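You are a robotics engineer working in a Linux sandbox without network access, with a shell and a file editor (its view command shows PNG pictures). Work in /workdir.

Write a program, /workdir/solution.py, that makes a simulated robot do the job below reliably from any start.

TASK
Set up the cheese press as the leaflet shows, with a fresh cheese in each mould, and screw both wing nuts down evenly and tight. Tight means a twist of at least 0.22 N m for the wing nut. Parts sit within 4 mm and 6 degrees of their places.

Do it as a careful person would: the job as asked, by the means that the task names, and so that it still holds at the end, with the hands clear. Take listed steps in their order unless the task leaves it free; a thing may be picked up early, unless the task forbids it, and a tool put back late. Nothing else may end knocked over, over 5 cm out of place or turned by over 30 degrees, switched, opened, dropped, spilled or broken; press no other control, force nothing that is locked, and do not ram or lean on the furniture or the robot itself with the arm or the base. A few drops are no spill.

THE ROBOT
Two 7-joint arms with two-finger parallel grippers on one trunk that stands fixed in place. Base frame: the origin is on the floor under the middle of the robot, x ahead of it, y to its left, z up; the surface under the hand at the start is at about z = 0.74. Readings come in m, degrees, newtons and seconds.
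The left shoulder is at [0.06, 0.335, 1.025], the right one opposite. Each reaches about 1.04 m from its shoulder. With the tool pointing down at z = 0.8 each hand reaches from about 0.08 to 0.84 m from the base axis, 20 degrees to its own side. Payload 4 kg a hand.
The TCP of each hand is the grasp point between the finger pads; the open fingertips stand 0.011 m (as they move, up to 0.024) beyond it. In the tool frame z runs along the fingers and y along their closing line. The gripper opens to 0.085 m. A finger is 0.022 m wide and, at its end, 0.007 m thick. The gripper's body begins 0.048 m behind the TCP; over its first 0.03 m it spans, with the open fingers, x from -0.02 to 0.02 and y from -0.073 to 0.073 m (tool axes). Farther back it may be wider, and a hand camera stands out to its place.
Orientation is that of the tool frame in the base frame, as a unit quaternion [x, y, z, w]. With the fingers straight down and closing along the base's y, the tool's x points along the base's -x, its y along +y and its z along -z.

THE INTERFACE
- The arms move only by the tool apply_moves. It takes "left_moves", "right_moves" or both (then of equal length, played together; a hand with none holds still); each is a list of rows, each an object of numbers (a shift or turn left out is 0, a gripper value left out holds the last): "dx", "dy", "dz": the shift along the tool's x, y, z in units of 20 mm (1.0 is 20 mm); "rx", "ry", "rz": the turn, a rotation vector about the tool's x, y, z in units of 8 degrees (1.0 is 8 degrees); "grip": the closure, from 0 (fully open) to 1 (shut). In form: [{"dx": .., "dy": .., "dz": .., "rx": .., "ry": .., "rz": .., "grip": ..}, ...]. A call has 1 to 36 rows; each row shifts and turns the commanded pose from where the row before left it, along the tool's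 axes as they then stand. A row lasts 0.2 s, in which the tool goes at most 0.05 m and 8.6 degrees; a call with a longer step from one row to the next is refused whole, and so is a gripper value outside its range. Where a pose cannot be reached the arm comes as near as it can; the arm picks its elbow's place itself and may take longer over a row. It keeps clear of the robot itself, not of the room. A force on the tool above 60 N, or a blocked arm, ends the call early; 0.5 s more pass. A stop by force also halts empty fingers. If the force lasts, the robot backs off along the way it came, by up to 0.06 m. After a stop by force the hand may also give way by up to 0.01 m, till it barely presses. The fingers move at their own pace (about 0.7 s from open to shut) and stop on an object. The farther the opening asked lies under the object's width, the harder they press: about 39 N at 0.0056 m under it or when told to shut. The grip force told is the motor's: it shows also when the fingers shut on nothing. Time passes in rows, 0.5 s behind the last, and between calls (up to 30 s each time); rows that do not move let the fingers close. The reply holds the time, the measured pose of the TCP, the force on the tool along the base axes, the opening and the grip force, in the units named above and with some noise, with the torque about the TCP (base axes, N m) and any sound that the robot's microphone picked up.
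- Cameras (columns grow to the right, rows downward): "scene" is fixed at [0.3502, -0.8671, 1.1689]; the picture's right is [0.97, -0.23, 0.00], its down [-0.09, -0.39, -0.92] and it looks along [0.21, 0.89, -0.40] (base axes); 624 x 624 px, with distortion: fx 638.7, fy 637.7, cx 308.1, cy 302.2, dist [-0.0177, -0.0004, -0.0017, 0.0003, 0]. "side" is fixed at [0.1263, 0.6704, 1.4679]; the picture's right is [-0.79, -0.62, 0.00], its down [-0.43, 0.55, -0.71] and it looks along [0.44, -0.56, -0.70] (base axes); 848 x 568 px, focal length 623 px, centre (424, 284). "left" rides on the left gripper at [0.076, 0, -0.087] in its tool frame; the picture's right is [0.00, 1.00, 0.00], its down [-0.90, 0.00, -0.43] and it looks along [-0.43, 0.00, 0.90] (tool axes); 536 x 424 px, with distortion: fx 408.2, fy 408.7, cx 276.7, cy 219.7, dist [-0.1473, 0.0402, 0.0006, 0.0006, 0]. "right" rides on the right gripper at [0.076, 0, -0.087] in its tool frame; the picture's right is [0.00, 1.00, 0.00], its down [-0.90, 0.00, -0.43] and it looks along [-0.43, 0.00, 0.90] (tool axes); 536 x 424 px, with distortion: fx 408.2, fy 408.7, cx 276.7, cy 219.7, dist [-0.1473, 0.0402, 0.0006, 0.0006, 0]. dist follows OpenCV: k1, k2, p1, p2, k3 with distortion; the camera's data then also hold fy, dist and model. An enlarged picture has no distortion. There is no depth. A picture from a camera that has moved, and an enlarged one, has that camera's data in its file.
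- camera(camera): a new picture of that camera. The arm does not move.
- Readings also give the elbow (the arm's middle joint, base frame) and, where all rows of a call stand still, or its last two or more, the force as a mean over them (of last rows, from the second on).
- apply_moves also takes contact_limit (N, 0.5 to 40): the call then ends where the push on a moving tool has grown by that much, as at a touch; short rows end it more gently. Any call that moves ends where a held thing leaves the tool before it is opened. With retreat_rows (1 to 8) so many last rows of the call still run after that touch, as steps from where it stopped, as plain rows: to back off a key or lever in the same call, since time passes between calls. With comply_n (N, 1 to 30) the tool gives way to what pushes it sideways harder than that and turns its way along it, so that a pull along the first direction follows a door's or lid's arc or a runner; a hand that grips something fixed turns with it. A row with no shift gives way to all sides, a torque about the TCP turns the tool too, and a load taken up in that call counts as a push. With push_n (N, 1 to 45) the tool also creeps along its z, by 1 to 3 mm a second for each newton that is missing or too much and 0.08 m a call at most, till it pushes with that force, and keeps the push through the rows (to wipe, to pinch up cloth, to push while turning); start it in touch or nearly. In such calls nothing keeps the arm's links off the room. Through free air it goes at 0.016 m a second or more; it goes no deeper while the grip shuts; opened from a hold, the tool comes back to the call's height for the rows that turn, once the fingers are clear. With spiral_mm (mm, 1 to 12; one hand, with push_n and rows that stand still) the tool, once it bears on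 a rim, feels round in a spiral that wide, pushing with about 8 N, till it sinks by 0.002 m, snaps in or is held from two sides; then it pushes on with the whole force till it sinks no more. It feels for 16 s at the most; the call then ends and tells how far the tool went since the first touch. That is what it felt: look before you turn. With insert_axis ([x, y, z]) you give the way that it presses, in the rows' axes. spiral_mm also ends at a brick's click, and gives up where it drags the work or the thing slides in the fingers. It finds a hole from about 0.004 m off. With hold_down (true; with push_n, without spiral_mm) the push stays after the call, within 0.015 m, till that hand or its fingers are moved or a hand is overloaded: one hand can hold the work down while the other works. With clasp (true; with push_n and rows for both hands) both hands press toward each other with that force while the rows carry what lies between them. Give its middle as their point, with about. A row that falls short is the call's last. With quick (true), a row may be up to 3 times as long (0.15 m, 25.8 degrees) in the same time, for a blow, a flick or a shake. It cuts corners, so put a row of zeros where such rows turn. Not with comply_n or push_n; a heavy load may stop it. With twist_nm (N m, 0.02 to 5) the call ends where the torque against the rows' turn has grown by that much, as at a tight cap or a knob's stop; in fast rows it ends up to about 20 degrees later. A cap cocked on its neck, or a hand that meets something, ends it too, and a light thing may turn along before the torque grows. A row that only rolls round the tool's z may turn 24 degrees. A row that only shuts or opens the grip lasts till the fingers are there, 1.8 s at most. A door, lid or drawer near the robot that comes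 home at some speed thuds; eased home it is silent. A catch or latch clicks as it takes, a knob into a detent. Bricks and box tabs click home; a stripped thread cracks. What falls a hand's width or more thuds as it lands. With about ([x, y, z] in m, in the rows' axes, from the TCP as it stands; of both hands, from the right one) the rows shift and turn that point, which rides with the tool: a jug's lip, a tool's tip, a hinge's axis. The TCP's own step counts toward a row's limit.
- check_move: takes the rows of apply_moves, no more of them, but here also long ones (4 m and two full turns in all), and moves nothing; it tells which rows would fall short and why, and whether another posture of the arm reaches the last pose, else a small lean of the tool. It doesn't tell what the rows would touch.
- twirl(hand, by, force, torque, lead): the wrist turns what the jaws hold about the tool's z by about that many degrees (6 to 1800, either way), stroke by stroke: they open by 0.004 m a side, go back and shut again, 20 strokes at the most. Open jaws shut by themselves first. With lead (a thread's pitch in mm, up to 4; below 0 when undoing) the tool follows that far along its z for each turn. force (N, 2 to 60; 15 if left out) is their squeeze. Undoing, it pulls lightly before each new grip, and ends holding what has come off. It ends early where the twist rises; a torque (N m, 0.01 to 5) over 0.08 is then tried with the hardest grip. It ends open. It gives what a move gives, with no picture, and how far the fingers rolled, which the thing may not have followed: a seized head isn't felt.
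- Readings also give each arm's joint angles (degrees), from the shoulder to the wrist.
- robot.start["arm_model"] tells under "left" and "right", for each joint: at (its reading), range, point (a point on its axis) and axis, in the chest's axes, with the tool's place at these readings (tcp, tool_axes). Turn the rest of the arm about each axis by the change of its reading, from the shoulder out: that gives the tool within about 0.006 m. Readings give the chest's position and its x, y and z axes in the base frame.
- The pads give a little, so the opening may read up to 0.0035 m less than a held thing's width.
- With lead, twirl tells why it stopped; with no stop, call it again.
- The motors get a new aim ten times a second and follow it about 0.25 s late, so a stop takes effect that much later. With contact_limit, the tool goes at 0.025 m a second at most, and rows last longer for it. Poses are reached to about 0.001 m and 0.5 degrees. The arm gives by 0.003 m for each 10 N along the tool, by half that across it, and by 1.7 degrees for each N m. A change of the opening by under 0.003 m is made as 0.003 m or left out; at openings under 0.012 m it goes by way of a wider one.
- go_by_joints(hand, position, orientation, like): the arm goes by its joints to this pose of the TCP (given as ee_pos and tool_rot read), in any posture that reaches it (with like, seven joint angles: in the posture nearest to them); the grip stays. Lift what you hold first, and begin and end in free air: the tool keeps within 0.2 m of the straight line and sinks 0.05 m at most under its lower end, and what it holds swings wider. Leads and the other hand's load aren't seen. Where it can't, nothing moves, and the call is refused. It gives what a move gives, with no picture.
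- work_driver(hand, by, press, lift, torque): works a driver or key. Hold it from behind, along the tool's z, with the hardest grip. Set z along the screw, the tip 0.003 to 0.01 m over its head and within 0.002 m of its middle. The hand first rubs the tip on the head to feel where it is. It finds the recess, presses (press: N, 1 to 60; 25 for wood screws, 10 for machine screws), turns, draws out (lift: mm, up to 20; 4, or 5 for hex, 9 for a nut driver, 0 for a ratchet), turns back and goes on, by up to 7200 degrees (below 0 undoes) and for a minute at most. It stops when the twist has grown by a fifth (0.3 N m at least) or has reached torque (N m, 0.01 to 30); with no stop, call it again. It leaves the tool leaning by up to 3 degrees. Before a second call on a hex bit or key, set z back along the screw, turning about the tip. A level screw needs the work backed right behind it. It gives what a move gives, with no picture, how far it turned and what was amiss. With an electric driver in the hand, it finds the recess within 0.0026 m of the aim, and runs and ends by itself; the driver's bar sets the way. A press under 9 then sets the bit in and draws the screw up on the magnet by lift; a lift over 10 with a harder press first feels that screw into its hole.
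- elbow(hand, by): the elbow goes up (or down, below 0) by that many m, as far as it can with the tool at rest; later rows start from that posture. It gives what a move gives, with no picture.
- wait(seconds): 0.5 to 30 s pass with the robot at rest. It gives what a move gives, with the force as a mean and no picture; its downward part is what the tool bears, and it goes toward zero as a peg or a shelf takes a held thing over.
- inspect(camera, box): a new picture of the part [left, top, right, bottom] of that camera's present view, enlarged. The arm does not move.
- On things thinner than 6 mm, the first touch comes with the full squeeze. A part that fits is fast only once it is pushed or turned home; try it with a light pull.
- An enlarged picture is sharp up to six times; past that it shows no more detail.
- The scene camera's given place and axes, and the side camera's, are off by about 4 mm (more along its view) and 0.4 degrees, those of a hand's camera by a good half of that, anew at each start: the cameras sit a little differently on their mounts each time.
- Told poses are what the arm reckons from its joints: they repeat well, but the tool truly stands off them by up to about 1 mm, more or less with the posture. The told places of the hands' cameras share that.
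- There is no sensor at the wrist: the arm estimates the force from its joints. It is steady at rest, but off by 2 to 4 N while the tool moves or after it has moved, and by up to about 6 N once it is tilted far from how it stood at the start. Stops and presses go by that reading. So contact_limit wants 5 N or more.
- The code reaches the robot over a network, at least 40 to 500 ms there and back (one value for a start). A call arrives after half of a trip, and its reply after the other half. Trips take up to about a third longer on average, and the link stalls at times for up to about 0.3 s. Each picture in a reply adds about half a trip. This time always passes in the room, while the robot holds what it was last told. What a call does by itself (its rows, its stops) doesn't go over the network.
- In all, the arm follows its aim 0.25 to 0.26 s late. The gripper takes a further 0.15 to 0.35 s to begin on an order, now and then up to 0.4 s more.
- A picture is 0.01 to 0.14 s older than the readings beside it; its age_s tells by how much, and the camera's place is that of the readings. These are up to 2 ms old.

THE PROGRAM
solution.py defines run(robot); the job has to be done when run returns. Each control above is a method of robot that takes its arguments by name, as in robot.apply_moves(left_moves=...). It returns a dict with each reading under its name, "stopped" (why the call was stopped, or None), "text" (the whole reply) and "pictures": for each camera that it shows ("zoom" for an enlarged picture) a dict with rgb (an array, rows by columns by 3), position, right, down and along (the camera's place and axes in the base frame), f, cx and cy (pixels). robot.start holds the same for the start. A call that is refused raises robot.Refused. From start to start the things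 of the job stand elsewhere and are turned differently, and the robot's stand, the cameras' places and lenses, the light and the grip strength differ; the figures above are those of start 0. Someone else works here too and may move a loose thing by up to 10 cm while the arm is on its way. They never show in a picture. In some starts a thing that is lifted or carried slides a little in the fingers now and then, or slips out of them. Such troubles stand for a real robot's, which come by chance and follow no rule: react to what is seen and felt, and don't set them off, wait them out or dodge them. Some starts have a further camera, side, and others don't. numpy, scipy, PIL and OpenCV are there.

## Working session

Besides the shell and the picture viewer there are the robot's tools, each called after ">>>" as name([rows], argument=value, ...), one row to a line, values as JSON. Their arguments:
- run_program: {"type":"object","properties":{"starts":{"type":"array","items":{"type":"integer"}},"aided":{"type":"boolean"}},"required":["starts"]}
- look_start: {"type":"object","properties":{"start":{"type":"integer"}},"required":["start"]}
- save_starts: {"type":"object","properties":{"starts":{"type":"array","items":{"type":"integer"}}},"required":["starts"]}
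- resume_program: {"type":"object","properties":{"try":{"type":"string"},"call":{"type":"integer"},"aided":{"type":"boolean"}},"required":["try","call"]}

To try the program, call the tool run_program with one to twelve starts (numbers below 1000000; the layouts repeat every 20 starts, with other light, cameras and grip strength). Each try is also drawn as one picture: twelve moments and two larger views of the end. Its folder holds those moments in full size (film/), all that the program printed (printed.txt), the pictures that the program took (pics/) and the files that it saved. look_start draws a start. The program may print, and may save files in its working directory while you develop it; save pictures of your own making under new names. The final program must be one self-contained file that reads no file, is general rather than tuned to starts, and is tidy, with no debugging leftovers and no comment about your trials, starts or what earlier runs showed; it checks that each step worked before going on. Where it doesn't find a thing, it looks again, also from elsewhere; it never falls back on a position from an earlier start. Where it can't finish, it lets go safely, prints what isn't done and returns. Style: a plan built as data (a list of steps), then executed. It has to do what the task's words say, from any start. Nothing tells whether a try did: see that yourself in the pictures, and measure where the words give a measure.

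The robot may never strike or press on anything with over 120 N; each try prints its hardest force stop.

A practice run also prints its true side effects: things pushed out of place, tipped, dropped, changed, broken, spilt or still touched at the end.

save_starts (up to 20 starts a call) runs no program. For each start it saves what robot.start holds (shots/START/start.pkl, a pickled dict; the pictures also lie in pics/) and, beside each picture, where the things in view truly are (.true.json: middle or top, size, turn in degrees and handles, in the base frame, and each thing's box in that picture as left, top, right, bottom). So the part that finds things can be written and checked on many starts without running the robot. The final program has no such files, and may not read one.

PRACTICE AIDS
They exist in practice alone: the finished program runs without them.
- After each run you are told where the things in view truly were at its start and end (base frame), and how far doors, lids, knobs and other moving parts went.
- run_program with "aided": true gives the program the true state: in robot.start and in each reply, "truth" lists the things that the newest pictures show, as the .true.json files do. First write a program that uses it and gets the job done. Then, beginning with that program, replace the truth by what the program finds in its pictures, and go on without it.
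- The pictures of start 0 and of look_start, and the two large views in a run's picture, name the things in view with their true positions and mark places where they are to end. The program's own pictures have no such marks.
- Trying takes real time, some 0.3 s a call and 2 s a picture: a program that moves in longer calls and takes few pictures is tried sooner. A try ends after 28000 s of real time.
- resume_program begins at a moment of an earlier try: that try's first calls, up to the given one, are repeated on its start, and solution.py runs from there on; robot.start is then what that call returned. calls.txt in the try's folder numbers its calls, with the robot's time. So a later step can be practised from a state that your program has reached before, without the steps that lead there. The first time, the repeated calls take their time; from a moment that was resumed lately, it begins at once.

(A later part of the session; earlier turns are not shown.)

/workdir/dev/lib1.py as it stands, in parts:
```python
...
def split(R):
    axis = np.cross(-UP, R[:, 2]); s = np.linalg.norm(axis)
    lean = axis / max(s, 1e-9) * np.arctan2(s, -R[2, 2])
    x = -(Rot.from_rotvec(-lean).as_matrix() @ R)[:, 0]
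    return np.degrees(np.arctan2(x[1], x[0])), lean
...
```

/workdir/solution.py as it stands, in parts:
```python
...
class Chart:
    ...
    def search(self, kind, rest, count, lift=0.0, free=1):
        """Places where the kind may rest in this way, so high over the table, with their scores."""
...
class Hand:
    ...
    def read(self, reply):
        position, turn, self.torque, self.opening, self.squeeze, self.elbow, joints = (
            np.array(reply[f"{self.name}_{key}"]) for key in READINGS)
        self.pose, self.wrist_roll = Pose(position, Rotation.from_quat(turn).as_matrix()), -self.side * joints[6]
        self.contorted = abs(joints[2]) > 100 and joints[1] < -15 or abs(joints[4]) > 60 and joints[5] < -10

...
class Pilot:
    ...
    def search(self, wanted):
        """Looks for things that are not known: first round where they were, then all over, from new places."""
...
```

```bash
cd /workdir; cp -r src src_046; python dev/build.py final; wc solution.py; awk 'length>120' solution.py | wc -l; python -m pyflakes solution.py 2>&1 | head; python - <<'E'
import re,ast,collections
s=open('/workdir/solution.py').read(); t=ast.parse(s)
names=set()
for n in ast.walk(t):
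    if isinstance(n,(ast.FunctionDef,ast.ClassDef)): names.add(n.name)
    if isinstance(n,ast.Name) and isinstance(n.ctx,ast.Store): names.add(n.id)
    if isinstance(n,ast.Attribute) and isinstance(n.ctx,ast.Store): names.add(n.attr)
    if isinstance(n,ast.arg): names.add(n.arg)
    if isinstance(n,ast.alias): names.add((n.asname or n.name).split('.')[0])
print('once only:',[n for n in names if len(re.findall(r'\b%s\b'%re.escape(n),s))<2])
print([l for l in s.splitlines() if re.search(r'truth|open\(|pickle|debug|TODO|trial run|start \d',l)])
E
sed -n 1,94p solution.py; cat src/f_planner.py
```

```text
  2161  13197 109928 solution.py
0
python3.13: No module named pyflakes
once only: ['__call__', '__matmul__']
[]
"""Sets up the cheese press: finds every part with the hand cameras, stacks the parts in the
leaflet's order and screws both wing nuts down in turns until they are tight.

Lengths are in metres and angles in degrees, except in the part models, which are in millimetres.
"""
import contextlib
import itertools
from collections import namedtuple

import cv2
import numpy as np
from scipy.spatial.transform import Rotation

MM = 0.001
TABLE = 0.74
X, Y, Z = np.eye(3)


class Trouble(Exception):
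    """A step did not work out; it may be tried again."""


class GiveUp(Exception):
    """The job cannot go on."""


# ------------------------------------------------------------------------------------ geometry

def spin(axis, degrees):
    return cv2.Rodrigues(np.radians(degrees) * np.asarray(axis, float))[0]


def turn_of(matrix):
    """The rotation vector of a matrix, in degrees."""
    return np.degrees(Rotation.from_matrix(matrix).as_rotvec())


def wrap(angle, period=360.0):
    return (angle + period / 2) % period - period / 2


def bearing(vector):
    return np.degrees(np.arctan2(vector[1], vector[0]))


def norm(vector):
    return np.linalg.norm(vector, axis=-1)


def unit(vector):
    return vector / np.maximum(norm(vector), 1e-12)[..., None]


def level(vector):
    return np.array([vector[0], vector[1], 0.0])


class Pose:
    """A frame: its origin p and its axes, the columns of R."""

    def __init__(self, p=(0, 0, 0), R=np.eye(3)):
        self.p, self.R = np.array(p, float), R

    @staticmethod
    def flat(x, y, z, yaw=0.0):
        return Pose((x, y, z), spin(Z, yaw))

    def __matmul__(self, other):
        return Pose(self(other.p), self.R @ other.R)

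    def __call__(self, points):
        return points @ self.R.T + self.p

    def local(self, points):
        return (points - self.p) @ self.R

    def inverse(self):
        return Pose(-self.p @ self.R, self.R.T)

    def shifted(self, shift):
        return Pose(self.p + shift, self.R)

    def turned(self, vector, about=None):
        """Turned by a rotation vector in degrees, about its origin or another point."""
        R = spin(vector, 1.0)
        about = self.p if about is None else about
        return Pose(about + R @ (self.p - about), R @ self.R)

    @property
    def yaw(self):
        return bearing(self.R[:, 0])

    @property
    def tilt(self):


# ------------------------------------------------------------------------------ grips and carries

# Widths between the pads: of the part, on the way to it, as asked for when holding, and to let go.
Jaws = namedtuple("Jaws", "width opening squeeze release")
# The tool's pose in the part's frame, the point it pinches, and whether the part can be fitted from this grip.
Grip = namedtuple("Grip", "tool point jaws cost fine")
# A pose to bring a part to: how high it starts to go in, how far above it it is let go, and its turn on the way in.
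Goal = namedtuple("Goal", "pose rest entry drop swing fine", defaults=(0.0, 0.0, 0.0, False))
Carry = namedtuple("Carry", "cost hand thing grip pick goal")

APPROACH, HOVER = 0.035, 0.008
DISC, HUB = "the follower's disc", "the wing nut's hub"
# The greatest tilts at which parts may be let go and still fall onto their feet.
SLANTS = {NUT: (28,), MOULD: (28,), CHEESE: (28,), PUSHER: (28,), FOLLOWER: (28, 45, 55), WASHER: (28, 45), BAR: (45,)}
JAWS = {kind: Jaws(*np.array(widths) * MM) for kind, widths in {
    PAN: (2, 25, 0, 20), BOARD: (14, 35, 0, 30), MOULD: (60, 80, 0, 70), CHEESE: (51, 72, 49.6, 62),
    FOLLOWER: (16, 35, 0, 28), PUSHER: (38, 58, 0, 50), BAR: (34, 47, 0, 45), WASHER: (28, 44, 0, 38),
    NUT: (48, 64, 0, 60), DISC: (52, 72, 0, 64), HUB: (18, 32, 0, 28)}.items()}


def pinches(point, yaws, floor, jaws, rest=UPRIGHT, rolls=(0,), cost=0.0, fine=True):
    """Grips on a point of a resting part, in millimetres, with the pads' lowest corner at the height floor."""
    point = np.array(point) * MM
    for yaw, pitch, roll in itertools.product(yaws, (0, 10, -10, 20, -20, 30, -30), rolls):
        R = spin(spin(Z, yaw)[:, 0], roll) @ pointing(yaw, pitch)
        corner = PAD_HALF * abs(R[2, 0]) + (jaws.opening / 2 + 0.007) * abs(R[2, 1])
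        depth = (point[2] - floor * MM - corner) / -R[2, 2]
        tool = rest.inverse() @ Pose(point + (depth - fingertip(jaws.width)) * R[:, 2], R)
        awkward = cost + 0.04 * abs(pitch) + 0.02 * max(0, -pitch) + 0.1 * abs(roll)
        if depth > 0:
            yield Grip(tool, rest.local(point), jaws, awkward, fine and abs(pitch) <= 20 and not roll)


def bar_grips():
    for side, (offset, cost) in itertools.product((-1, 1), ((50, 0.0), (70, 0.8), (100, 1.5))):
        point, yaw = (side * offset, 0, 13), 90 + 90 * side
        yield from pinches(point, [yaw], 2.5, JAWS[BAR], UPRIGHT, (0, 7, -7, 14, -14), cost, offset < 80)
        yield from pinches(point, [yaw + 180], 2.5, JAWS[BAR], UPRIGHT, (0, 7, -7, 14, -14), cost + 0.5, False)


def lying_nut_grips(rest, length):
    """Endwise, to move the nut, and by its wing tips, of which one may lie right on the table."""
    endwise = Jaws(length * MM, 0.036, 0.0, 0.028)
    yield from pinches((0, -3, 9), (0, 180), 1.5, endwise, rest, cost=1.0, fine=False)
    for slant, side in itertools.product((0,) if rest is NUT_ROLLED else range(-30, 51, 10), (1, -1)):
        R = pointing(90 * side, slant * side)
        edge, y = (-side, max(3.5, 12 - 0.3 * slant)) if slant > 0 else (side, -5 - 0.2 * slant)
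        tool = Pose(np.array([0, y, 0.4]) * MM - R @ (edge * PAD_HALF, 0, fingertip(JAWS[NUT].width)), R)
        cost = 0.7 * (slant < 40) + 0.01 * (50 - slant) + 0.3 * (side < 0)
        yield Grip(rest.inverse() @ tool, 0.015 * Z, JAWS[NUT], cost, False)


def tumbled_grips(kind, rest, height, jaws):
    """Across a round part that has tipped over, best slanted from its top's side; or endwise, to move it."""
    point, top, length = height * MM * Z, kind.shape.size[0] / MM, kind.shape.bounds[1, 2]
    if round(rest.tilt) == 90 and kind is not FOLLOWER:
        endwise = Jaws(length, length + 0.018, (length - 0.0008) * bool(jaws.squeeze), length + 0.012)
        yield from pinches((0, 0, top - 10), (0, 180), max(top / 2 - 8, top - 24), endwise, rest, cost=1.0, fine=False)
    for slant, side, depth in itertools.product(range(-45, 61, 15), (1, -1), (0.008, 0.004)):
        R = pointing(90 * side, slant * side)
        tool = Pose(rest(point) + (depth - fingertip(jaws.width)) * R[:, 2], R)
        cost = 0.01 * abs(slant - rest.tilt / 2) + 0.3 * (side < 0) + 0.5 * (depth < 0.008)
        yield Grip(rest.inverse() @ tool, point, jaws, cost, False)


def ranked(grips):
    """The grips from the easiest on, and once more with the fingers barely open, for where it is cramped."""
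    grips = list(grips)
    narrow = [grip._replace(jaws=grip.jaws._replace(opening=max(grip.jaws.width + 0.007, 0.014)), cost=grip.cost + 4)
              for grip in grips]
    return sorted(grips + narrow, key=lambda grip: grip.cost)


GRIPS = {key: ranked(grips) for key, grips in {
    (PAN, UPRIGHT): [*pinches((20, 46, 13), [180], 7, JAWS[PAN]), *pinches((-20, 46, 13), [0], 7, JAWS[PAN])],
    (BOARD, UPRIGHT): pinches((0, 0, 26), range(0, 180, 30), 17, JAWS[BOARD]),
    (MOULD, UPRIGHT): pinches((0, 0, 38), [0], 25, JAWS[MOULD]),
    (CHEESE, UPRIGHT): pinches((0, 0, 37), [0], 29, JAWS[CHEESE]),
    (FOLLOWER, UPRIGHT): pinches((0, 0, 23), [0], 15, JAWS[FOLLOWER]),
    (PUSHER, UPRIGHT): pinches((0, 0, 20), [0], 10, JAWS[PUSHER]),
    (BAR, UPRIGHT): bar_grips(),
    (WASHER, ON_POST): pinches((0, 0, 2), [0], -4, JAWS[WASHER]),
    (WASHER, UPRIGHT): pinches((0, 0, 3.5), [0], 1.1, JAWS[WASHER]),
    (NUT, UPRIGHT): [*pinches((0, 0, 14), [90], 5, JAWS[NUT]), *pinches((0, 0, 6), [0], 1.5, JAWS[HUB], fine=False)],
    (NUT, NUT_LYING): lying_nut_grips(NUT_LYING, 16),
    (NUT, NUT_ROLLED): lying_nut_grips(NUT_ROLLED, 16.5),
    (NUT, NUT_SLUMPED): lying_nut_grips(NUT_SLUMPED, 18.8),
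    (BAR, *BAR.tumbles): [grip for x in (-40, 0, 40) for grip in pinches(
        (x, 0, 26), (0, 180), 17, Jaws(0.02, 0.04, 0.0, 0.05), *BAR.tumbles, fine=False)],
    **{(kind, rest): tumbled_grips(kind, rest, height, JAWS[like])
       for kind, height, like in ((MOULD, 36, MOULD), (CHEESE, 30, CHEESE), (FOLLOWER, 6, DISC), (PUSHER, 20, PUSHER),
                                  (WASHER, 2, WASHER)) for rest in kind.tumbles}}.items()}


def resting_pose(goal, held):
    """The tool's pose that brings a part, held at this pose, to where it is let go."""
    return (goal.pose @ held.inverse()).shifted(goal.drop * Z)


class Planner:
    """Chooses hand, grip and goal for one thing, by way of free spots on the table if need be."""

    def __init__(self, room, hands, thing, failures):
        self.room, self.hands, self.thing, self.failures = room, hands, thing, failures
        self.obstacles = room.obstacles([thing])

    def cheapest(self, hand, options, opening):
        """The cost and the choice of the best option: a choice, its own cost, and the tool's poses for it."""
        strained = []
        for choice, cost, tools in options:
            if hand.strain(tools[0]) < np.inf:
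                cost += sum(norm(tools[0].p - failed.p) < 0.03 and norm(turn_of(tools[0].R.T @ failed.R)) < 25
                            for failed in self.failures)
                strained.append((cost + max(map(hand.strain, tools)), choice, tools))
        best = np.inf, None
        for cost, choice, tools in sorted(strained, key=lambda option: option[0]):
            above = [tools[0].shifted(rise * Z) for rise in (0.025, 0.055, 0.085, 0.12)]
            for share, poses in (1, tools), (0.5, above):
                if cost < best[0]:
                    cost += share * max(self.obstacles.squeeze(tool, opening) for tool in poses)
            if cost < best[0]:
                best = cost, choice
        return best

    def best_pick(self, hand, grip, pose, rest):
        options = [(part, 0.0, [part @ grip.tool, (part @ grip.tool).shifted(APPROACH * Z)])
                   for part in look_alikes(self.thing.kind.period, pose, rest)]
        return self.cheapest(hand, options, grip.jaws.opening)

    def ways_to(self, goal):
        """The goals that come to the same as this one. A part that is let go at a slant settles on its foot."""
        kind = self.thing.kind
        slants = SLANTS[kind] if self.thing.rest.tilt and goal.rest is UPRIGHT and not goal.fine else ()
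        slanted = [kind.tipped(slant) for slant in slants]
        for pose in look_alikes(0 if goal.swing else kind.period, goal.pose, goal.rest):
            yield goal._replace(pose=pose)
            for rest in slanted:
                yield goal._replace(pose=pose @ Pose(R=rest.R), drop=rest.p[2] + 0.0006)

    def best_goal(self, hand, grip, held, goals):
        options = []
        for goal in (way for goal in goals if grip.fine or not goal.fine for way in self.ways_to(goal)):
            tool = resting_pose(goal, held)
            tools = [tool, tool.shifted((goal.entry + HOVER) * Z)]
            tools += [tool.turned(-share * goal.swing * Z, goal.pose.p) for share in (0.5, 1) if goal.swing]
            if abs(tool.R[2, 1]) < 0.75:
                options.append((goal, 0.017 * goal.pose.tilt * (goal.rest is UPRIGHT), tools))
        return self.cheapest(hand, options, grip.jaws.release)

    def best_carry(self, pose, rest, goals, limit, memory):
        """The cheapest single carry from a pose to one of the goals; memory keeps what the goals cost."""
        best = Carry(limit, *[None] * 5)
        for grip, hand in itertools.product(GRIPS[self.thing.kind, rest], self.hands):
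            key = hand, grip.tool.p.tobytes(), grip.tool.R.tobytes(), grip.fine
            if grip.cost >= best.cost or memory.get(key, [0])[0] + grip.cost >= best.cost:
                continue
            cost, part = self.best_pick(hand, grip, pose, rest)
            if grip.cost + cost < best.cost:
                if key not in memory:
                    memory[key] = self.best_goal(hand, grip, grip.tool.inverse(), goals)
                if grip.cost + cost + memory[key][0] < best.cost:
                    best = Carry(grip.cost + cost + memory[key][0], hand, self.thing, grip, part, memory[key][1])
        return best

    def free_spots(self, rest):
        """Goals on the table, place by place. The fingers reach below a washer, so it is let go higher."""
        drop = 0.0055 if self.thing.kind is WASHER else 0.0
        return [[Goal(pose, rest, drop=drop) for pose in poses] for poses in self.room.free_spots(self.thing, rest)]

    def stepping_stones(self, goals, rest, limit, places):
        """Free spots, at so many places at most, from which one carry leads to one of the goals."""
        stones, memory = [], {}
        for spots in self.free_spots(rest)[:8 * places] if goals else []:
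            good = [spot for spot in spots if self.best_carry(spot.pose, rest, goals, limit, memory).cost < limit]
            stones, places = stones + good, places - bool(good)
            if not places:
                break
        return stones

    def on_its_side(self):
        """The rest in which the thing is put down if it cannot be stood up at once."""
        if self.thing.kind is NUT:
            return [NUT_ROLLED] * bool(self.thing.rest.tilt)
        return [rest for rest in self.thing.kind.tumbles if abs(rest.tilt - 90) < 1 and self.thing.rest.tilt]

    def spot_for_load(self, hand):
        """A free spot on the table on which the hand can put what it holds."""
        grip = hand.load.grip
        for rest in (UPRIGHT, *self.on_its_side()):
            options = [self.best_goal(hand, grip, grip.tool.inverse(), spots) for spots in self.free_spots(rest)]
            options = [(cost + 0.03 * rank, goal) for rank, (cost, goal) in enumerate(options) if cost < np.inf]
            if options:
                return min(options, key=lambda option: option[0])[1]
        raise GiveUp(f"there is no room to put the {self.thing.kind.name} down")

    def next_carry(self, seat):
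        """The first of the fewest carries that bring the thing to its seat, with easy ones preferred."""
        thing = self.thing
        for limit, places in (3.5, 5), (6.0, 5), (np.inf, 5), (np.inf, 150):
            goals = [seat]
            for rest in (UPRIGHT, *self.on_its_side(), None):
                carry = self.best_carry(thing.pose, thing.rest, goals, limit, {})
                if carry.cost < limit:
                    relays = (not carry.goal.fine) + bool(carry.goal.rest.tilt)
                    return carry._replace(cost=carry.cost + 10 * relays)
                if rest is None:
                    break
                goals = self.stepping_stones(goals, rest, limit, places)
        return None
```

```bash
cd /workdir; cp solution.py final_047.py
```

```text
(no output)
```

>>> run_program(starts=[123,124,125,126,127,128,129,130,131,132,133,134])

```text
start 123: the program ran to its end; ended at 1357 s after 595 calls; force stops 0; side effects: none; picture: runs/047_start123/film.png
truly, at the start (base frame, m): cheese press base middle [0.645, 0.058, 0.819], turned -104.0 degrees; whey pan middle [0.466, 0.171, 0.75], turned -89.0 degrees; draining board middle [0.478, -0.038, 0.758], turned -92.0 degrees; cheese mould middle [0.473, 0.335, 0.765], turned 106.0 degrees; fresh cheese middle [0.566, 0.324, 0.762], turned 105.0 degrees; follower middle [0.707, 0.281, 0.755], turned 134.0 degrees; pusher block middle [0.498, -0.275, 0.755], turned 63.0 degrees; washer middle [0.58, -0.184, 0.759], turned -104.0 degrees; cheese mould middle [0.411, 0.478, 0.765], turned -75.0 degrees; fresh cheese middle [0.552, 0.467, 0.762], turned -109.0 degrees; follower middle [0.718, 0.431, 0.755], turned -52.0 degrees; pusher block middle [0.484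, -0.176, 0.755], turned -62.0 degrees; washer middle [0.568, -0.233, 0.759], turned -104.0 degrees; crossbar middle [0.528, -0.377, 0.75], turned -9.0 degrees; wing nut middle [0.816, -0.134, 0.749], turned -77.0 degrees; wing nut middle [0.751, -0.188, 0.749], turned -75.0 degrees
truly, at the end (base frame, m): cheese press base middle [0.645, 0.058, 0.819], turned -104.0 degrees; whey pan middle [0.644, 0.057, 0.775], turned -104.0 degrees; draining board middle [0.645, 0.057, 0.787], turned -104.0 degrees; cheese mould middle [0.633, 0.013, 0.802], turned 152.0 degrees; fresh cheese middle [0.633, 0.013, 0.799], turned 44.0 degrees; follower middle [0.634, 0.013, 0.837], turned 74.0 degrees; pusher block middle [0.656, 0.102, 0.848], turned 78.0 degrees; washer middle [0.673, 0.169, 0.885], turned -103.0 degrees; cheese mould middle [0.656, 0.102, 0.802], turned -59.0 degrees; fresh cheese middle [0.657, 0.103, 0.799], turned -122.0 degrees; follower middle [0.655, 0.102, 0.837], turned -66.0 degrees; pusher block middle [0.634, 0.012, 0.848], turned -46.0 degrees; washer middle [0.617, -0.054, 0.885], turned -81.0 degrees; crossbar middle [0.646, 0.057, 0.873], turned 76.0 degrees; wing nut middle [0.617, -0.054, 0.898], turned -163.0 degrees; wing nut middle [0.673, 0.169, 0.899], turned 5.0 degrees
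twist at the nuts: 0.40 N m, 0.52 N m
twist at the nuts: 0.64 N m, 0.61 N m
The press is set up and both wing nuts are tight.

start 124: the program ran to its end; ended at 1542 s after 611 calls; force stops 0; side effects: none; picture: runs/047_start124/film.png
truly, at the start (base frame, m): cheese press base middle [0.554, 0.148, 0.819], turned -91.0 degrees; whey pan middle [0.368, 0.219, 0.75], turned -94.0 degrees; draining board middle [0.353, 0.02, 0.758], turned -92.0 degrees; cheese mould middle [0.339, 0.42, 0.765], turned 32.0 degrees; fresh cheese middle [0.646, 0.488, 0.762], turned 122.0 degrees; follower middle [0.648, 0.384, 0.755], turned 67.0 degrees; pusher block middle [0.344, -0.165, 0.755], turned -163.0 degrees; washer middle [0.505, -0.076, 0.759], turned -75.0 degrees; cheese mould middle [0.47, 0.488, 0.765], turned 74.0 degrees; fresh cheese middle [0.557, 0.524, 0.762], turned 154.0 degrees; follower middle [0.456, 0.376, 0.755], turned -20.0 degrees; pusher block middle [0.509, -0.233, 0.755], turned -22.0 degrees; washer middle [0.518, -0.125, 0.759], turned -75.0 degrees; crossbar middle [0.625, -0.226, 0.75], turned -104.0 degrees; wing nut middle [0.42, -0.13, 0.749], turned -26.0 degrees; wing nut middle [0.364, -0.288, 0.749], turned -90.0 degrees
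truly, at the end (base frame, m): cheese press base middle [0.553, 0.149, 0.819], turned -91.0 degrees; whey pan middle [0.554, 0.149, 0.775], turned -91.0 degrees; draining board middle [0.554, 0.15, 0.787], turned -91.0 degrees; cheese mould middle [0.554, 0.196, 0.802], turned -45.0 degrees; fresh cheese middle [0.553, 0.106, 0.799], turned 77.0 degrees; follower middle [0.554, 0.196, 0.837], turned 20.0 degrees; pusher block middle [0.554, 0.196, 0.848], turned -121.0 degrees; washer middle [0.556, 0.264, 0.885], turned -43.0 degrees; cheese mould middle [0.553, 0.104, 0.802], turned 14.0 degrees; fresh cheese middle [0.554, 0.195, 0.799], turned -171.0 degrees; follower middle [0.553, 0.104, 0.837], turned -66.0 degrees; pusher block middle [0.553, 0.104, 0.848], turned 4.0 degrees; washer middle [0.55, 0.034, 0.885], turned -85.0 degrees; crossbar middle [0.553, 0.148, 0.873], turned 89.0 degrees; wing nut middle [0.55, 0.034, 0.899], turned -106.0 degrees; wing nut middle [0.555, 0.264, 0.899], turned -16.0 degrees
fit the crossbar: the crossbar slipped out of the fingers
fit the crossbar: the crossbar slipped out of the fingers
twist at the nuts: 0.35 N m, 0.31 N m
twist at the nuts: 0.58 N m, 0.52 N m
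The press is set up and both wing nuts are tight.

start 125: the program ran to its end; ended at 1748 s after 662 calls; force stops 0; side effects: none; picture: runs/047_start125/film.png
truly, at the start (base frame, m): cheese press base middle [0.558, -0.029, 0.819], turned -92.0 degrees; whey pan middle [0.388, 0.141, 0.75], turned -89.0 degrees; draining board middle [0.383, -0.117, 0.758], turned -75.0 degrees; cheese mould middle [0.548, 0.17, 0.765], turned 96.0 degrees; fresh cheese middle [0.64, 0.201, 0.762], turned 85.0 degrees; follower middle [0.433, 0.381, 0.755], turned -46.0 degrees; pusher block middle [0.398, -0.399, 0.755], turned -44.0 degrees; washer middle [0.409, -0.257, 0.759], turned -105.0 degrees; cheese mould middle [0.348, 0.289, 0.765], turned -84.0 degrees; fresh cheese middle [0.506, 0.279, 0.762], turned 66.0 degrees; follower middle [0.594, 0.352, 0.755], turned 125.0 degrees; pusher block middle [0.513, -0.327, 0.755], turned 165.0 degrees; washer middle [0.396, -0.305, 0.759], turned -105.0 degrees; crossbar middle [0.653, -0.361, 0.75], turned 56.0 degrees; wing nut middle [0.316, -0.293, 0.749], turned -77.0 degrees; wing nut middle [0.359, -0.489, 0.749], turned 79.0 degrees
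truly, at the end (base frame, m): cheese press base middle [0.558, -0.029, 0.819], turned -92.0 degrees; whey pan middle [0.559, -0.03, 0.775], turned -93.0 degrees; draining board middle [0.558, -0.028, 0.787], turned -92.0 degrees; cheese mould middle [0.556, -0.075, 0.802], turned -11.0 degrees; fresh cheese middle [0.556, -0.076, 0.799], turned 54.0 degrees; follower middle [0.561, 0.019, 0.837], turned -17.0 degrees; pusher block middle [0.56, 0.018, 0.848], turned -25.0 degrees; washer middle [0.554, -0.144, 0.885], turned -129.0 degrees; cheese mould middle [0.56, 0.018, 0.802], turned -132.0 degrees; fresh cheese middle [0.559, 0.017, 0.799], turned 34.0 degrees; follower middle [0.557, -0.074, 0.837], turned 79.0 degrees; pusher block middle [0.557, -0.074, 0.848], turned -152.0 degrees; washer middle [0.563, 0.086, 0.885], turned -69.0 degrees; crossbar middle [0.559, -0.028, 0.873], turned 88.0 degrees; wing nut middle [0.562, 0.086, 0.899], turned -13.0 degrees; wing nut middle [0.553, -0.144, 0.898], turned 10.0 degrees
fit the left pusher block: the pusher block slipped out of the fingers
fit the left wing nut: the wing nut is not where it was
twist at the nuts: 0.28 N m, 0.21 N m
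twist at the nuts: 0.61 N m, 0.54 N m
The press is set up and both wing nuts are tight.

start 126: the program ran to its end; ended at 1303 s after 570 calls; force stops 0; side effects: none; picture: runs/047_start126/film.png
truly, at the start (base frame, m): cheese press base middle [0.549, 0.104, 0.819], turned -80.0 degrees; whey pan middle [0.354, 0.25, 0.75], turned 94.0 degrees; draining board middle [0.349, 0.012, 0.758], turned 91.0 degrees; cheese mould middle [0.442, 0.431, 0.765], turned 3.0 degrees; fresh cheese middle [0.498, 0.315, 0.762], turned -146.0 degrees; follower middle [0.614, 0.414, 0.755], turned -77.0 degrees; pusher block middle [0.318, -0.143, 0.755], turned 92.0 degrees; washer middle [0.508, -0.135, 0.759], turned -87.0 degrees; cheese mould middle [0.339, 0.499, 0.765], turned -50.0 degrees; fresh cheese middle [0.435, 0.529, 0.762], turned 45.0 degrees; follower middle [0.535, 0.442, 0.755], turned -106.0 degrees; pusher block middle [0.328, -0.307, 0.755], turned -36.0 degrees; washer middle [0.511, -0.185, 0.759], turned -87.0 degrees; crossbar middle [0.607, -0.222, 0.75], turned 91.0 degrees; wing nut middle [0.389, -0.201, 0.749], turned 33.0 degrees; wing nut middle [0.464, -0.266, 0.749], turned 152.0 degrees
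truly, at the end (base frame, m): cheese press base middle [0.547, 0.104, 0.819], turned -81.0 degrees; whey pan middle [0.548, 0.105, 0.775], turned 99.0 degrees; draining board middle [0.548, 0.104, 0.787], turned 99.0 degrees; cheese mould middle [0.554, 0.058, 0.802], turned -64.0 degrees; fresh cheese middle [0.553, 0.058, 0.799], turned 178.0 degrees; follower middle [0.54, 0.149, 0.837], turned -112.0 degrees; pusher block middle [0.554, 0.059, 0.848], turned 116.0 degrees; washer middle [0.53, 0.217, 0.885], turned -62.0 degrees; cheese mould middle [0.54, 0.15, 0.802], turned -70.0 degrees; fresh cheese middle [0.54, 0.15, 0.799], turned 84.0 degrees; follower middle [0.554, 0.059, 0.837], turned -158.0 degrees; pusher block middle [0.541, 0.149, 0.848], turned -102.0 degrees; washer middle [0.566, -0.01, 0.885], turned -76.0 degrees; crossbar middle [0.549, 0.103, 0.873], turned -81.0 degrees; wing nut middle [0.529, 0.217, 0.899], turned 154.0 degrees; wing nut middle [0.565, -0.01, 0.899], turned -73.0 degrees
fit the whey pan: the whey pan stays 4.7 mm above its place
fit the whey pan: the whey pan stays 3.0 mm above its place
twist at the nuts: 0.29 N m, 0.46 N m
twist at the nuts: 0.53 N m, 0.71 N m
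The press is set up and both wing nuts are tight.

start 127: the program ran to its end; ended at 1825 s after 661 calls; force stops 0; side effects: none; picture: runs/047_start127/film.png
truly, at the start (base frame, m): cheese press base middle [0.694, 0.082, 0.819], turned -86.0 degrees; whey pan middle [0.512, 0.159, 0.75], turned -98.0 degrees; draining board middle [0.499, -0.069, 0.758], turned -80.0 degrees; cheese mould middle [0.439, 0.324, 0.765], turned -93.0 degrees; fresh cheese middle [0.596, 0.322, 0.762], turned -123.0 degrees; follower middle [0.469, 0.421, 0.755], turned 160.0 degrees; pusher block middle [0.493, -0.244, 0.755], turned 177.0 degrees; washer middle [0.595, -0.14, 0.759], turned -90.0 degrees; cheese mould middle [0.475, 0.517, 0.765], turned -149.0 degrees; fresh cheese middle [0.69, 0.312, 0.762], turned -113.0 degrees; follower middle [0.583, 0.429, 0.755], turned 128.0 degrees; pusher block middle [0.66, -0.121, 0.755], turned 10.0 degrees; washer middle [0.595, -0.19, 0.759], turned -90.0 degrees; crossbar middle [0.8, -0.246, 0.75], turned -69.0 degrees; wing nut middle [0.629, -0.341, 0.749], turned -37.0 degrees; wing nut middle [0.603, -0.266, 0.749], turned -164.0 degrees
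truly, at the end (base frame, m): cheese press base middle [0.694, 0.082, 0.819], turned -87.0 degrees; whey pan middle [0.694, 0.081, 0.775], turned -88.0 degrees; draining board middle [0.695, 0.082, 0.787], turned -87.0 degrees; cheese mould middle [0.698, 0.036, 0.802], turned 164.0 degrees; fresh cheese middle [0.699, 0.036, 0.799], turned 165.0 degrees; follower middle [0.698, 0.037, 0.837], turned 88.0 degrees; pusher block middle [0.697, 0.036, 0.848], turned -148.0 degrees; washer middle [0.688, 0.196, 0.885], turned -80.0 degrees; cheese mould middle [0.692, 0.128, 0.803], turned -161.0 degrees; fresh cheese middle [0.692, 0.127, 0.799], turned -140.0 degrees; follower middle [0.692, 0.127, 0.837], turned 100.0 degrees; pusher block middle [0.692, 0.126, 0.848], turned 44.0 degrees; washer middle [0.701, -0.033, 0.885], turned -102.0 degrees; crossbar middle [0.695, 0.082, 0.873], turned 93.0 degrees; wing nut middle [0.687, 0.196, 0.899], turned -122.0 degrees; wing nut middle [0.7, -0.033, 0.898], turned -128.0 degrees
fit the draining board: the draining board is not where it was
fit the left cheese: the cheese slipped out of the fingers
fit the left cheese: the cheese slipped out of the fingers
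twist at the nuts: 0.44 N m, 0.74 N m
twist at the nuts: 0.57 N m, 0.67 N m
The press is set up and both wing nuts are tight.

start 128: the program ran to its end; ended at 677 s after 307 calls; force stops 0; side effects: none; picture: runs/047_start128/film.png
truly, at the start (base frame, m): cheese press base middle [0.566, -0.047, 0.819], turned -91.0 degrees; whey pan middle [0.389, 0.075, 0.75], turned -88.0 degrees; draining board middle [0.417, -0.142, 0.758], turned -97.0 degrees; cheese mould middle [0.471, 0.374, 0.765], turned 168.0 degrees; fresh cheese middle [0.571, 0.375, 0.762], turned 151.0 degrees; follower middle [0.699, 0.075, 0.755], turned -3.0 degrees; pusher block middle [0.463, -0.321, 0.755], turned 146.0 degrees; washer middle [0.581, -0.259, 0.759], turned -103.0 degrees; cheese mould middle [0.376, 0.347, 0.765], turned -1.0 degrees; fresh cheese middle [0.471, 0.273, 0.762], turned -169.0 degrees; follower middle [0.59, 0.227, 0.755], turned 84.0 degrees; pusher block middle [0.745, -0.363, 0.755], turned -29.0 degrees; washer middle [0.57, -0.307, 0.759], turned -103.0 degrees; crossbar middle [0.695, -0.139, 0.75], turned 81.0 degrees; wing nut middle [0.373, -0.282, 0.749], turned 42.0 degrees; wing nut middle [0.376, -0.446, 0.749], turned 14.0 degrees
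truly, at the end (base frame, m): cheese press base middle [0.566, -0.047, 0.819], turned -91.0 degrees; whey pan middle [0.567, -0.048, 0.776], turned -91.0 degrees; draining board middle [0.566, -0.047, 0.788], turned -90.0 degrees; cheese mould middle [0.566, -0.002, 0.803], turned -165.0 degrees; fresh cheese middle [0.565, -0.003, 0.8], turned 164.0 degrees; follower middle [0.566, -0.002, 0.837], turned -4.0 degrees; pusher block middle [0.565, -0.093, 0.849], turned -170.0 degrees; washer middle [0.565, -0.161, 0.886], turned -145.0 degrees; cheese mould middle [0.565, -0.093, 0.803], turned 28.0 degrees; fresh cheese middle [0.566, -0.094, 0.8], turned 161.0 degrees; follower middle [0.565, -0.093, 0.837], turned 54.0 degrees; pusher block middle [0.566, -0.002, 0.849], turned 1.0 degrees; washer middle [0.542, -0.294, 0.747], turned -109.0 degrees; crossbar middle [0.565, -0.046, 0.874], turned 89.0 degrees; wing nut middle [0.373, -0.282, 0.749], turned 42.0 degrees; wing nut middle [0.376, -0.446, 0.749], turned 14.0 degrees
fit the whey pan: the whey pan stays 4.5 mm above its place
fit the whey pan: the whey pan stays 5.7 mm above its place
fit the right cheese: the cheese slipped out of the fingers
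fit the right washer: the washer slipped out of the fingers
Giving up: no hand can get at the washer. Not done: fit the left washer; fit the right wing nut; fit the left wing nut; run the right wing nut down; run the left wing nut down; draw both nuts snug; tighten both nuts; take the hands away

start 129: the program ran to its end; ended at 1347 s after 606 calls; force stops 0; side effects: none; picture: runs/047_start129/film.png
truly, at the start (base frame, m): cheese press base middle [0.514, -0.035, 0.819], turned 97.0 degrees; whey pan middle [0.354, 0.06, 0.75], turned -95.0 degrees; draining board middle [0.32, -0.14, 0.758], turned -90.0 degrees; cheese mould middle [0.331, 0.201, 0.765], turned -91.0 degrees; fresh cheese middle [0.289, 0.327, 0.762], turned -38.0 degrees; follower middle [0.53, 0.202, 0.755], turned 145.0 degrees; pusher block middle [0.327, -0.277, 0.755], turned 177.0 degrees; washer middle [0.448, -0.242, 0.759], turned -78.0 degrees; cheese mould middle [0.415, 0.393, 0.765], turned -136.0 degrees; fresh cheese middle [0.422, 0.26, 0.762], turned 16.0 degrees; follower middle [0.509, 0.312, 0.755], turned 104.0 degrees; pusher block middle [0.528, -0.375, 0.755], turned -124.0 degrees; washer middle [0.459, -0.29, 0.759], turned -78.0 degrees; crossbar middle [0.649, -0.404, 0.75], turned 92.0 degrees; wing nut middle [0.269, -0.352, 0.749], turned 173.0 degrees; wing nut middle [0.36, -0.492, 0.749], turned 147.0 degrees
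truly, at the end (base frame, m): cheese press base middle [0.513, -0.035, 0.819], turned 96.0 degrees; whey pan middle [0.513, -0.035, 0.775], turned -83.0 degrees; draining board middle [0.514, -0.035, 0.787], turned -83.0 degrees; cheese mould middle [0.52, -0.08, 0.802], turned -84.0 degrees; fresh cheese middle [0.51, 0.012, 0.799], turned -103.0 degrees; follower middle [0.519, -0.08, 0.837], turned 123.0 degrees; pusher block middle [0.51, 0.011, 0.848], turned -158.0 degrees; washer middle [0.501, 0.079, 0.885], turned -13.0 degrees; cheese mould middle [0.509, 0.011, 0.802], turned -97.0 degrees; fresh cheese middle [0.52, -0.079, 0.799], turned -5.0 degrees; follower middle [0.51, 0.011, 0.837], turned 68.0 degrees; pusher block middle [0.518, -0.081, 0.848], turned -72.0 degrees; washer middle [0.524, -0.15, 0.885], turned -48.0 degrees; crossbar middle [0.512, -0.035, 0.873], turned -84.0 degrees; wing nut middle [0.502, 0.079, 0.899], turned -127.0 degrees; wing nut middle [0.525, -0.15, 0.899], turned 11.0 degrees
twist at the nuts: 0.23 N m, 0.27 N m
twist at the nuts: 0.65 N m, 0.77 N m
The press is set up and both wing nuts are tight.

start 130: the program ran to its end; ended at 1440 s after 584 calls; force stops 0; side effects: none; picture: runs/047_start130/film.png
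truly, at the start (base frame, m): cheese press base middle [0.461, 0.017, 0.819], turned -92.0 degrees; whey pan middle [0.297, 0.094, 0.75], turned -86.0 degrees; draining board middle [0.306, -0.156, 0.758], turned -91.0 degrees; cheese mould middle [0.291, 0.25, 0.765], turned -169.0 degrees; fresh cheese middle [0.589, 0.157, 0.762], turned -4.0 degrees; follower middle [0.545, 0.302, 0.755], turned -87.0 degrees; pusher block middle [0.376, -0.396, 0.755], turned -174.0 degrees; washer middle [0.433, -0.182, 0.759], turned -92.0 degrees; cheese mould middle [0.385, 0.27, 0.765], turned -97.0 degrees; fresh cheese middle [0.317, 0.442, 0.762], turned -127.0 degrees; follower middle [0.406, 0.427, 0.755], turned 21.0 degrees; pusher block middle [0.283, -0.33, 0.755], turned 173.0 degrees; washer middle [0.431, -0.232, 0.759], turned -92.0 degrees; crossbar middle [0.597, -0.159, 0.75], turned -99.0 degrees; wing nut middle [0.395, -0.328, 0.749], turned -120.0 degrees; wing nut middle [0.512, -0.203, 0.749], turned 11.0 degrees
truly, at the end (base frame, m): cheese press base middle [0.462, 0.016, 0.819], turned -92.0 degrees; whey pan middle [0.462, 0.016, 0.775], turned -91.0 degrees; draining board middle [0.462, 0.016, 0.787], turned -92.0 degrees; cheese mould middle [0.464, 0.062, 0.802], turned 144.0 degrees; fresh cheese middle [0.46, -0.03, 0.799], turned -35.0 degrees; follower middle [0.46, -0.028, 0.837], turned -133.0 degrees; pusher block middle [0.46, -0.028, 0.848], turned -116.0 degrees; washer middle [0.466, 0.131, 0.885], turned -34.0 degrees; cheese mould middle [0.46, -0.029, 0.802], turned -144.0 degrees; fresh cheese middle [0.464, 0.061, 0.799], turned -159.0 degrees; follower middle [0.464, 0.062, 0.837], turned 35.0 degrees; pusher block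 middle [0.464, 0.063, 0.848], turned -144.0 degrees; washer middle [0.459, -0.098, 0.885], turned -87.0 degrees; crossbar middle [0.463, 0.017, 0.873], turned -92.0 degrees; wing nut middle [0.466, 0.131, 0.899], turned -36.0 degrees; wing nut middle [0.458, -0.099, 0.899], turned -92.0 degrees
twist at the nuts: 0.44 N m, 1.05 N m
twist at the nuts: 0.70 N m, 0.66 N m
The press is set up and both wing nuts are tight.

start 131: the program ran to its end; ended at 1515 s after 652 calls; force stops 0; side effects: none; picture: runs/047_start131/film.png
truly, at the start (base frame, m): cheese press base middle [0.505, 0.063, 0.819], turned -89.0 degrees; whey pan middle [0.365, 0.159, 0.75], turned -90.0 degrees; draining board middle [0.37, -0.04, 0.758], turned -90.0 degrees; cheese mould middle [0.38, 0.329, 0.765], turned 79.0 degrees; fresh cheese middle [0.464, 0.28, 0.762], turned -160.0 degrees; follower middle [0.617, 0.263, 0.755], turned -171.0 degrees; pusher block middle [0.291, -0.075, 0.755], turned 1.0 degrees; washer middle [0.491, -0.185, 0.759], turned -99.0 degrees; cheese mould middle [0.375, 0.463, 0.765], turned 19.0 degrees; fresh cheese middle [0.497, 0.361, 0.762], turned 101.0 degrees; follower middle [0.594, 0.428, 0.755], turned -6.0 degrees; pusher block middle [0.336, -0.187, 0.755], turned 100.0 degrees; washer middle [0.483, -0.235, 0.759], turned -99.0 degrees; crossbar middle [0.762, -0.141, 0.75], turned 2.0 degrees; wing nut middle [0.537, -0.317, 0.749], turned -11.0 degrees; wing nut middle [0.416, -0.3, 0.749], turned 1.0 degrees
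truly, at the end (base frame, m): cheese press base middle [0.505, 0.063, 0.819], turned -90.0 degrees; whey pan middle [0.504, 0.063, 0.775], turned -90.0 degrees; draining board middle [0.505, 0.063, 0.787], turned -90.0 degrees; cheese mould middle [0.506, 0.017, 0.802], turned 18.0 degrees; fresh cheese middle [0.507, 0.017, 0.799], turned 168.0 degrees; follower middle [0.506, 0.018, 0.837], turned 160.0 degrees; pusher block middle [0.506, 0.019, 0.848], turned 1.0 degrees; washer middle [0.505, 0.178, 0.885], turned -55.0 degrees; cheese mould middle [0.504, 0.109, 0.802], turned 64.0 degrees; fresh cheese middle [0.504, 0.109, 0.799], turned 72.0 degrees; follower middle [0.504, 0.108, 0.837], turned -36.0 degrees; pusher block middle [0.504, 0.108, 0.848], turned 135.0 degrees; washer middle [0.506, -0.051, 0.885], turned -83.0 degrees; crossbar middle [0.505, 0.064, 0.873], turned 90.0 degrees; wing nut middle [0.504, 0.178, 0.899], turned 152.0 degrees; wing nut middle [0.506, -0.052, 0.899], turned 70.0 degrees
fit the draining board: the draining board slipped out of the fingers
fit the left cheese: the fingers shut to 48.8 mm on the cheese
fit the left cheese: the cheese is not where it was
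twist at the nuts: 0.26 N m, 0.23 N m
twist at the nuts: 0.51 N m, 0.61 N m
The press is set up and both wing nuts are tight.

start 132: the program ran to its end; ended at 1681 s after 674 calls; force stops 0; side effects: none; picture: runs/047_start132/film.png
truly, at the start (base frame, m): cheese press base middle [0.62, -0.03, 0.819], turned -90.0 degrees; whey pan middle [0.464, 0.071, 0.75], turned -85.0 degrees; draining board middle [0.454, -0.137, 0.758], turned -80.0 degrees; cheese mould middle [0.465, 0.233, 0.765], turned -165.0 degrees; fresh cheese middle [0.644, 0.266, 0.762], turned 10.0 degrees; follower middle [0.587, 0.188, 0.755], turned -14.0 degrees; pusher block middle [0.587, -0.416, 0.755], turned -102.0 degrees; washer middle [0.598, -0.277, 0.759], turned -110.0 degrees; cheese mould middle [0.452, 0.349, 0.765], turned -102.0 degrees; fresh cheese middle [0.764, 0.363, 0.762], turned 33.0 degrees; follower middle [0.759, -0.063, 0.755], turned -136.0 degrees; pusher block middle [0.42, -0.343, 0.755], turned 115.0 degrees; washer middle [0.581, -0.324, 0.759], turned -110.0 degrees; crossbar middle [0.858, -0.287, 0.75], turned 178.0 degrees; wing nut middle [0.625, -0.475, 0.749], turned -169.0 degrees; wing nut middle [0.511, -0.323, 0.749], turned -80.0 degrees
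truly, at the end (base frame, m): cheese press base middle [0.62, -0.03, 0.819], turned -90.0 degrees; whey pan middle [0.619, -0.03, 0.775], turned -89.0 degrees; draining board middle [0.621, -0.03, 0.787], turned -89.0 degrees; cheese mould middle [0.62, -0.076, 0.802], turned 165.0 degrees; fresh cheese middle [0.62, -0.077, 0.799], turned -64.0 degrees; follower middle [0.621, -0.076, 0.837], turned -74.0 degrees; pusher block middle [0.621, 0.016, 0.848], turned -57.0 degrees; washer middle [0.621, 0.085, 0.885], turned -95.0 degrees; cheese mould middle [0.621, 0.015, 0.802], turned -116.0 degrees; fresh cheese middle [0.622, 0.015, 0.799], turned 20.0 degrees; follower middle [0.621, 0.016, 0.837], turned -90.0 degrees; pusher block middle [0.622, -0.076, 0.848], turned 161.0 degrees; washer middle [0.62, -0.145, 0.885], turned -107.0 degrees; crossbar middle [0.621, -0.03, 0.873], turned -90.0 degrees; wing nut middle [0.62, -0.145, 0.898], turned -174.0 degrees; wing nut middle [0.62, 0.085, 0.899], turned -14.0 degrees
fit the crossbar: the crossbar slipped out of the fingers
twist at the nuts: 0.49 N m, 0.52 N m
twist at the nuts: 0.72 N m, 0.69 N m
The press is set up and both wing nuts are tight.

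start 133: the program ran to its end; ended at 1391 s after 590 calls; force stops 0; side effects: none; picture: runs/047_start133/film.png
truly, at the start (base frame, m): cheese press base middle [0.615, 0.049, 0.819], turned -90.0 degrees; whey pan middle [0.447, 0.128, 0.75], turned -88.0 degrees; draining board middle [0.447, -0.106, 0.758], turned -96.0 degrees; cheese mould middle [0.736, 0.399, 0.765], turned -167.0 degrees; fresh cheese middle [0.544, 0.279, 0.762], turned 57.0 degrees; follower middle [0.655, 0.289, 0.755], turned 101.0 degrees; pusher block middle [0.452, -0.409, 0.755], turned 58.0 degrees; washer middle [0.57, -0.188, 0.759], turned -75.0 degrees; cheese mould middle [0.465, 0.371, 0.765], turned 175.0 degrees; fresh cheese middle [0.761, 0.192, 0.762], turned -80.0 degrees; follower middle [0.571, 0.425, 0.755], turned 126.0 degrees; pusher block middle [0.671, -0.139, 0.755], turned 56.0 degrees; washer middle [0.583, -0.236, 0.759], turned -75.0 degrees; crossbar middle [0.753, -0.042, 0.75], turned -91.0 degrees; wing nut middle [0.493, -0.314, 0.749], turned -98.0 degrees; wing nut middle [0.7, -0.261, 0.749], turned -33.0 degrees
truly, at the end (base frame, m): cheese press base middle [0.613, 0.049, 0.819], turned -91.0 degrees; whey pan middle [0.613, 0.05, 0.776], turned -90.0 degrees; draining board middle [0.613, 0.049, 0.787], turned -90.0 degrees; cheese mould middle [0.613, 0.095, 0.803], turned -137.0 degrees; fresh cheese middle [0.612, 0.003, 0.799], turned 10.0 degrees; follower middle [0.613, 0.004, 0.837], turned 58.0 degrees; pusher block middle [0.612, 0.004, 0.848], turned 117.0 degrees; washer middle [0.615, 0.165, 0.885], turned -83.0 degrees; cheese mould middle [0.613, 0.003, 0.802], turned 115.0 degrees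; fresh cheese middle [0.612, 0.094, 0.799], turned -124.0 degrees; follower middle [0.612, 0.094, 0.837], turned 172.0 degrees; pusher block middle [0.612, 0.095, 0.848], turned 87.0 degrees; washer middle [0.612, -0.066, 0.885], turned -37.0 degrees; crossbar middle [0.613, 0.05, 0.873], turned -90.0 degrees; wing nut middle [0.611, -0.066, 0.899], turned -104.0 degrees; wing nut middle [0.614, 0.164, 0.899], turned -147.0 degrees
twist at the nuts: 0.24 N m, 0.46 N m
twist at the nuts: 0.44 N m, 0.47 N m
The press is set up and both wing nuts are tight.

start 134: the program ran to its end; ended at 1676 s after 627 calls; force stops 0; side effects: none; picture: runs/047_start134/film.png
truly, at the start (base frame, m): cheese press base middle [0.611, -0.036, 0.819], turned -88.0 degrees; whey pan middle [0.45, 0.108, 0.75], turned -100.0 degrees; draining board middle [0.457, -0.122, 0.758], turned -86.0 degrees; cheese mould middle [0.569, 0.187, 0.765], turned 65.0 degrees; fresh cheese middle [0.57, 0.403, 0.762], turned -108.0 degrees; follower middle [0.689, 0.203, 0.755], turned 2.0 degrees; pusher block middle [0.746, -0.349, 0.755], turned -58.0 degrees; washer middle [0.57, -0.241, 0.759], turned -105.0 degrees; cheese mould middle [0.441, 0.347, 0.765], turned -56.0 degrees; fresh cheese middle [0.536, 0.285, 0.762], turned 173.0 degrees; follower middle [0.704, 0.346, 0.755], turned 151.0 degrees; pusher block middle [0.648, -0.397, 0.755], turned 52.0 degrees; washer middle [0.557, -0.29, 0.759], turned -105.0 degrees; crossbar middle [0.743, -0.144, 0.75], turned 96.0 degrees; wing nut middle [0.455, -0.298, 0.749], turned -19.0 degrees; wing nut middle [0.821, -0.189, 0.749], turned 103.0 degrees
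truly, at the end (base frame, m): cheese press base middle [0.607, -0.035, 0.819], turned -90.0 degrees; whey pan middle [0.608, -0.036, 0.775], turned -91.0 degrees; draining board middle [0.607, -0.036, 0.787], turned -90.0 degrees; cheese mould middle [0.608, -0.081, 0.802], turned 19.0 degrees; fresh cheese middle [0.607, 0.009, 0.799], turned -123.0 degrees; follower middle [0.607, 0.011, 0.837], turned -12.0 degrees; pusher block middle [0.607, 0.012, 0.848], turned -28.0 degrees; washer middle [0.608, 0.08, 0.885], turned -66.0 degrees; cheese mould middle [0.607, 0.01, 0.802], turned -116.0 degrees; fresh cheese middle [0.609, -0.082, 0.799], turned 96.0 degrees; follower middle [0.608, -0.081, 0.837], turned 76.0 degrees; pusher block middle [0.607, -0.081, 0.848], turned 96.0 degrees; washer middle [0.607, -0.15, 0.885], turned -100.0 degrees; crossbar middle [0.607, -0.035, 0.873], turned -90.0 degrees; wing nut middle [0.607, -0.15, 0.898], turned -170.0 degrees; wing nut middle [0.607, 0.08, 0.899], turned 164.0 degrees
twist at the nuts: 0.32 N m, 0.28 N m
twist at the nuts: 0.62 N m, 0.67 N m
The press is set up and both wing nuts are tight.
```

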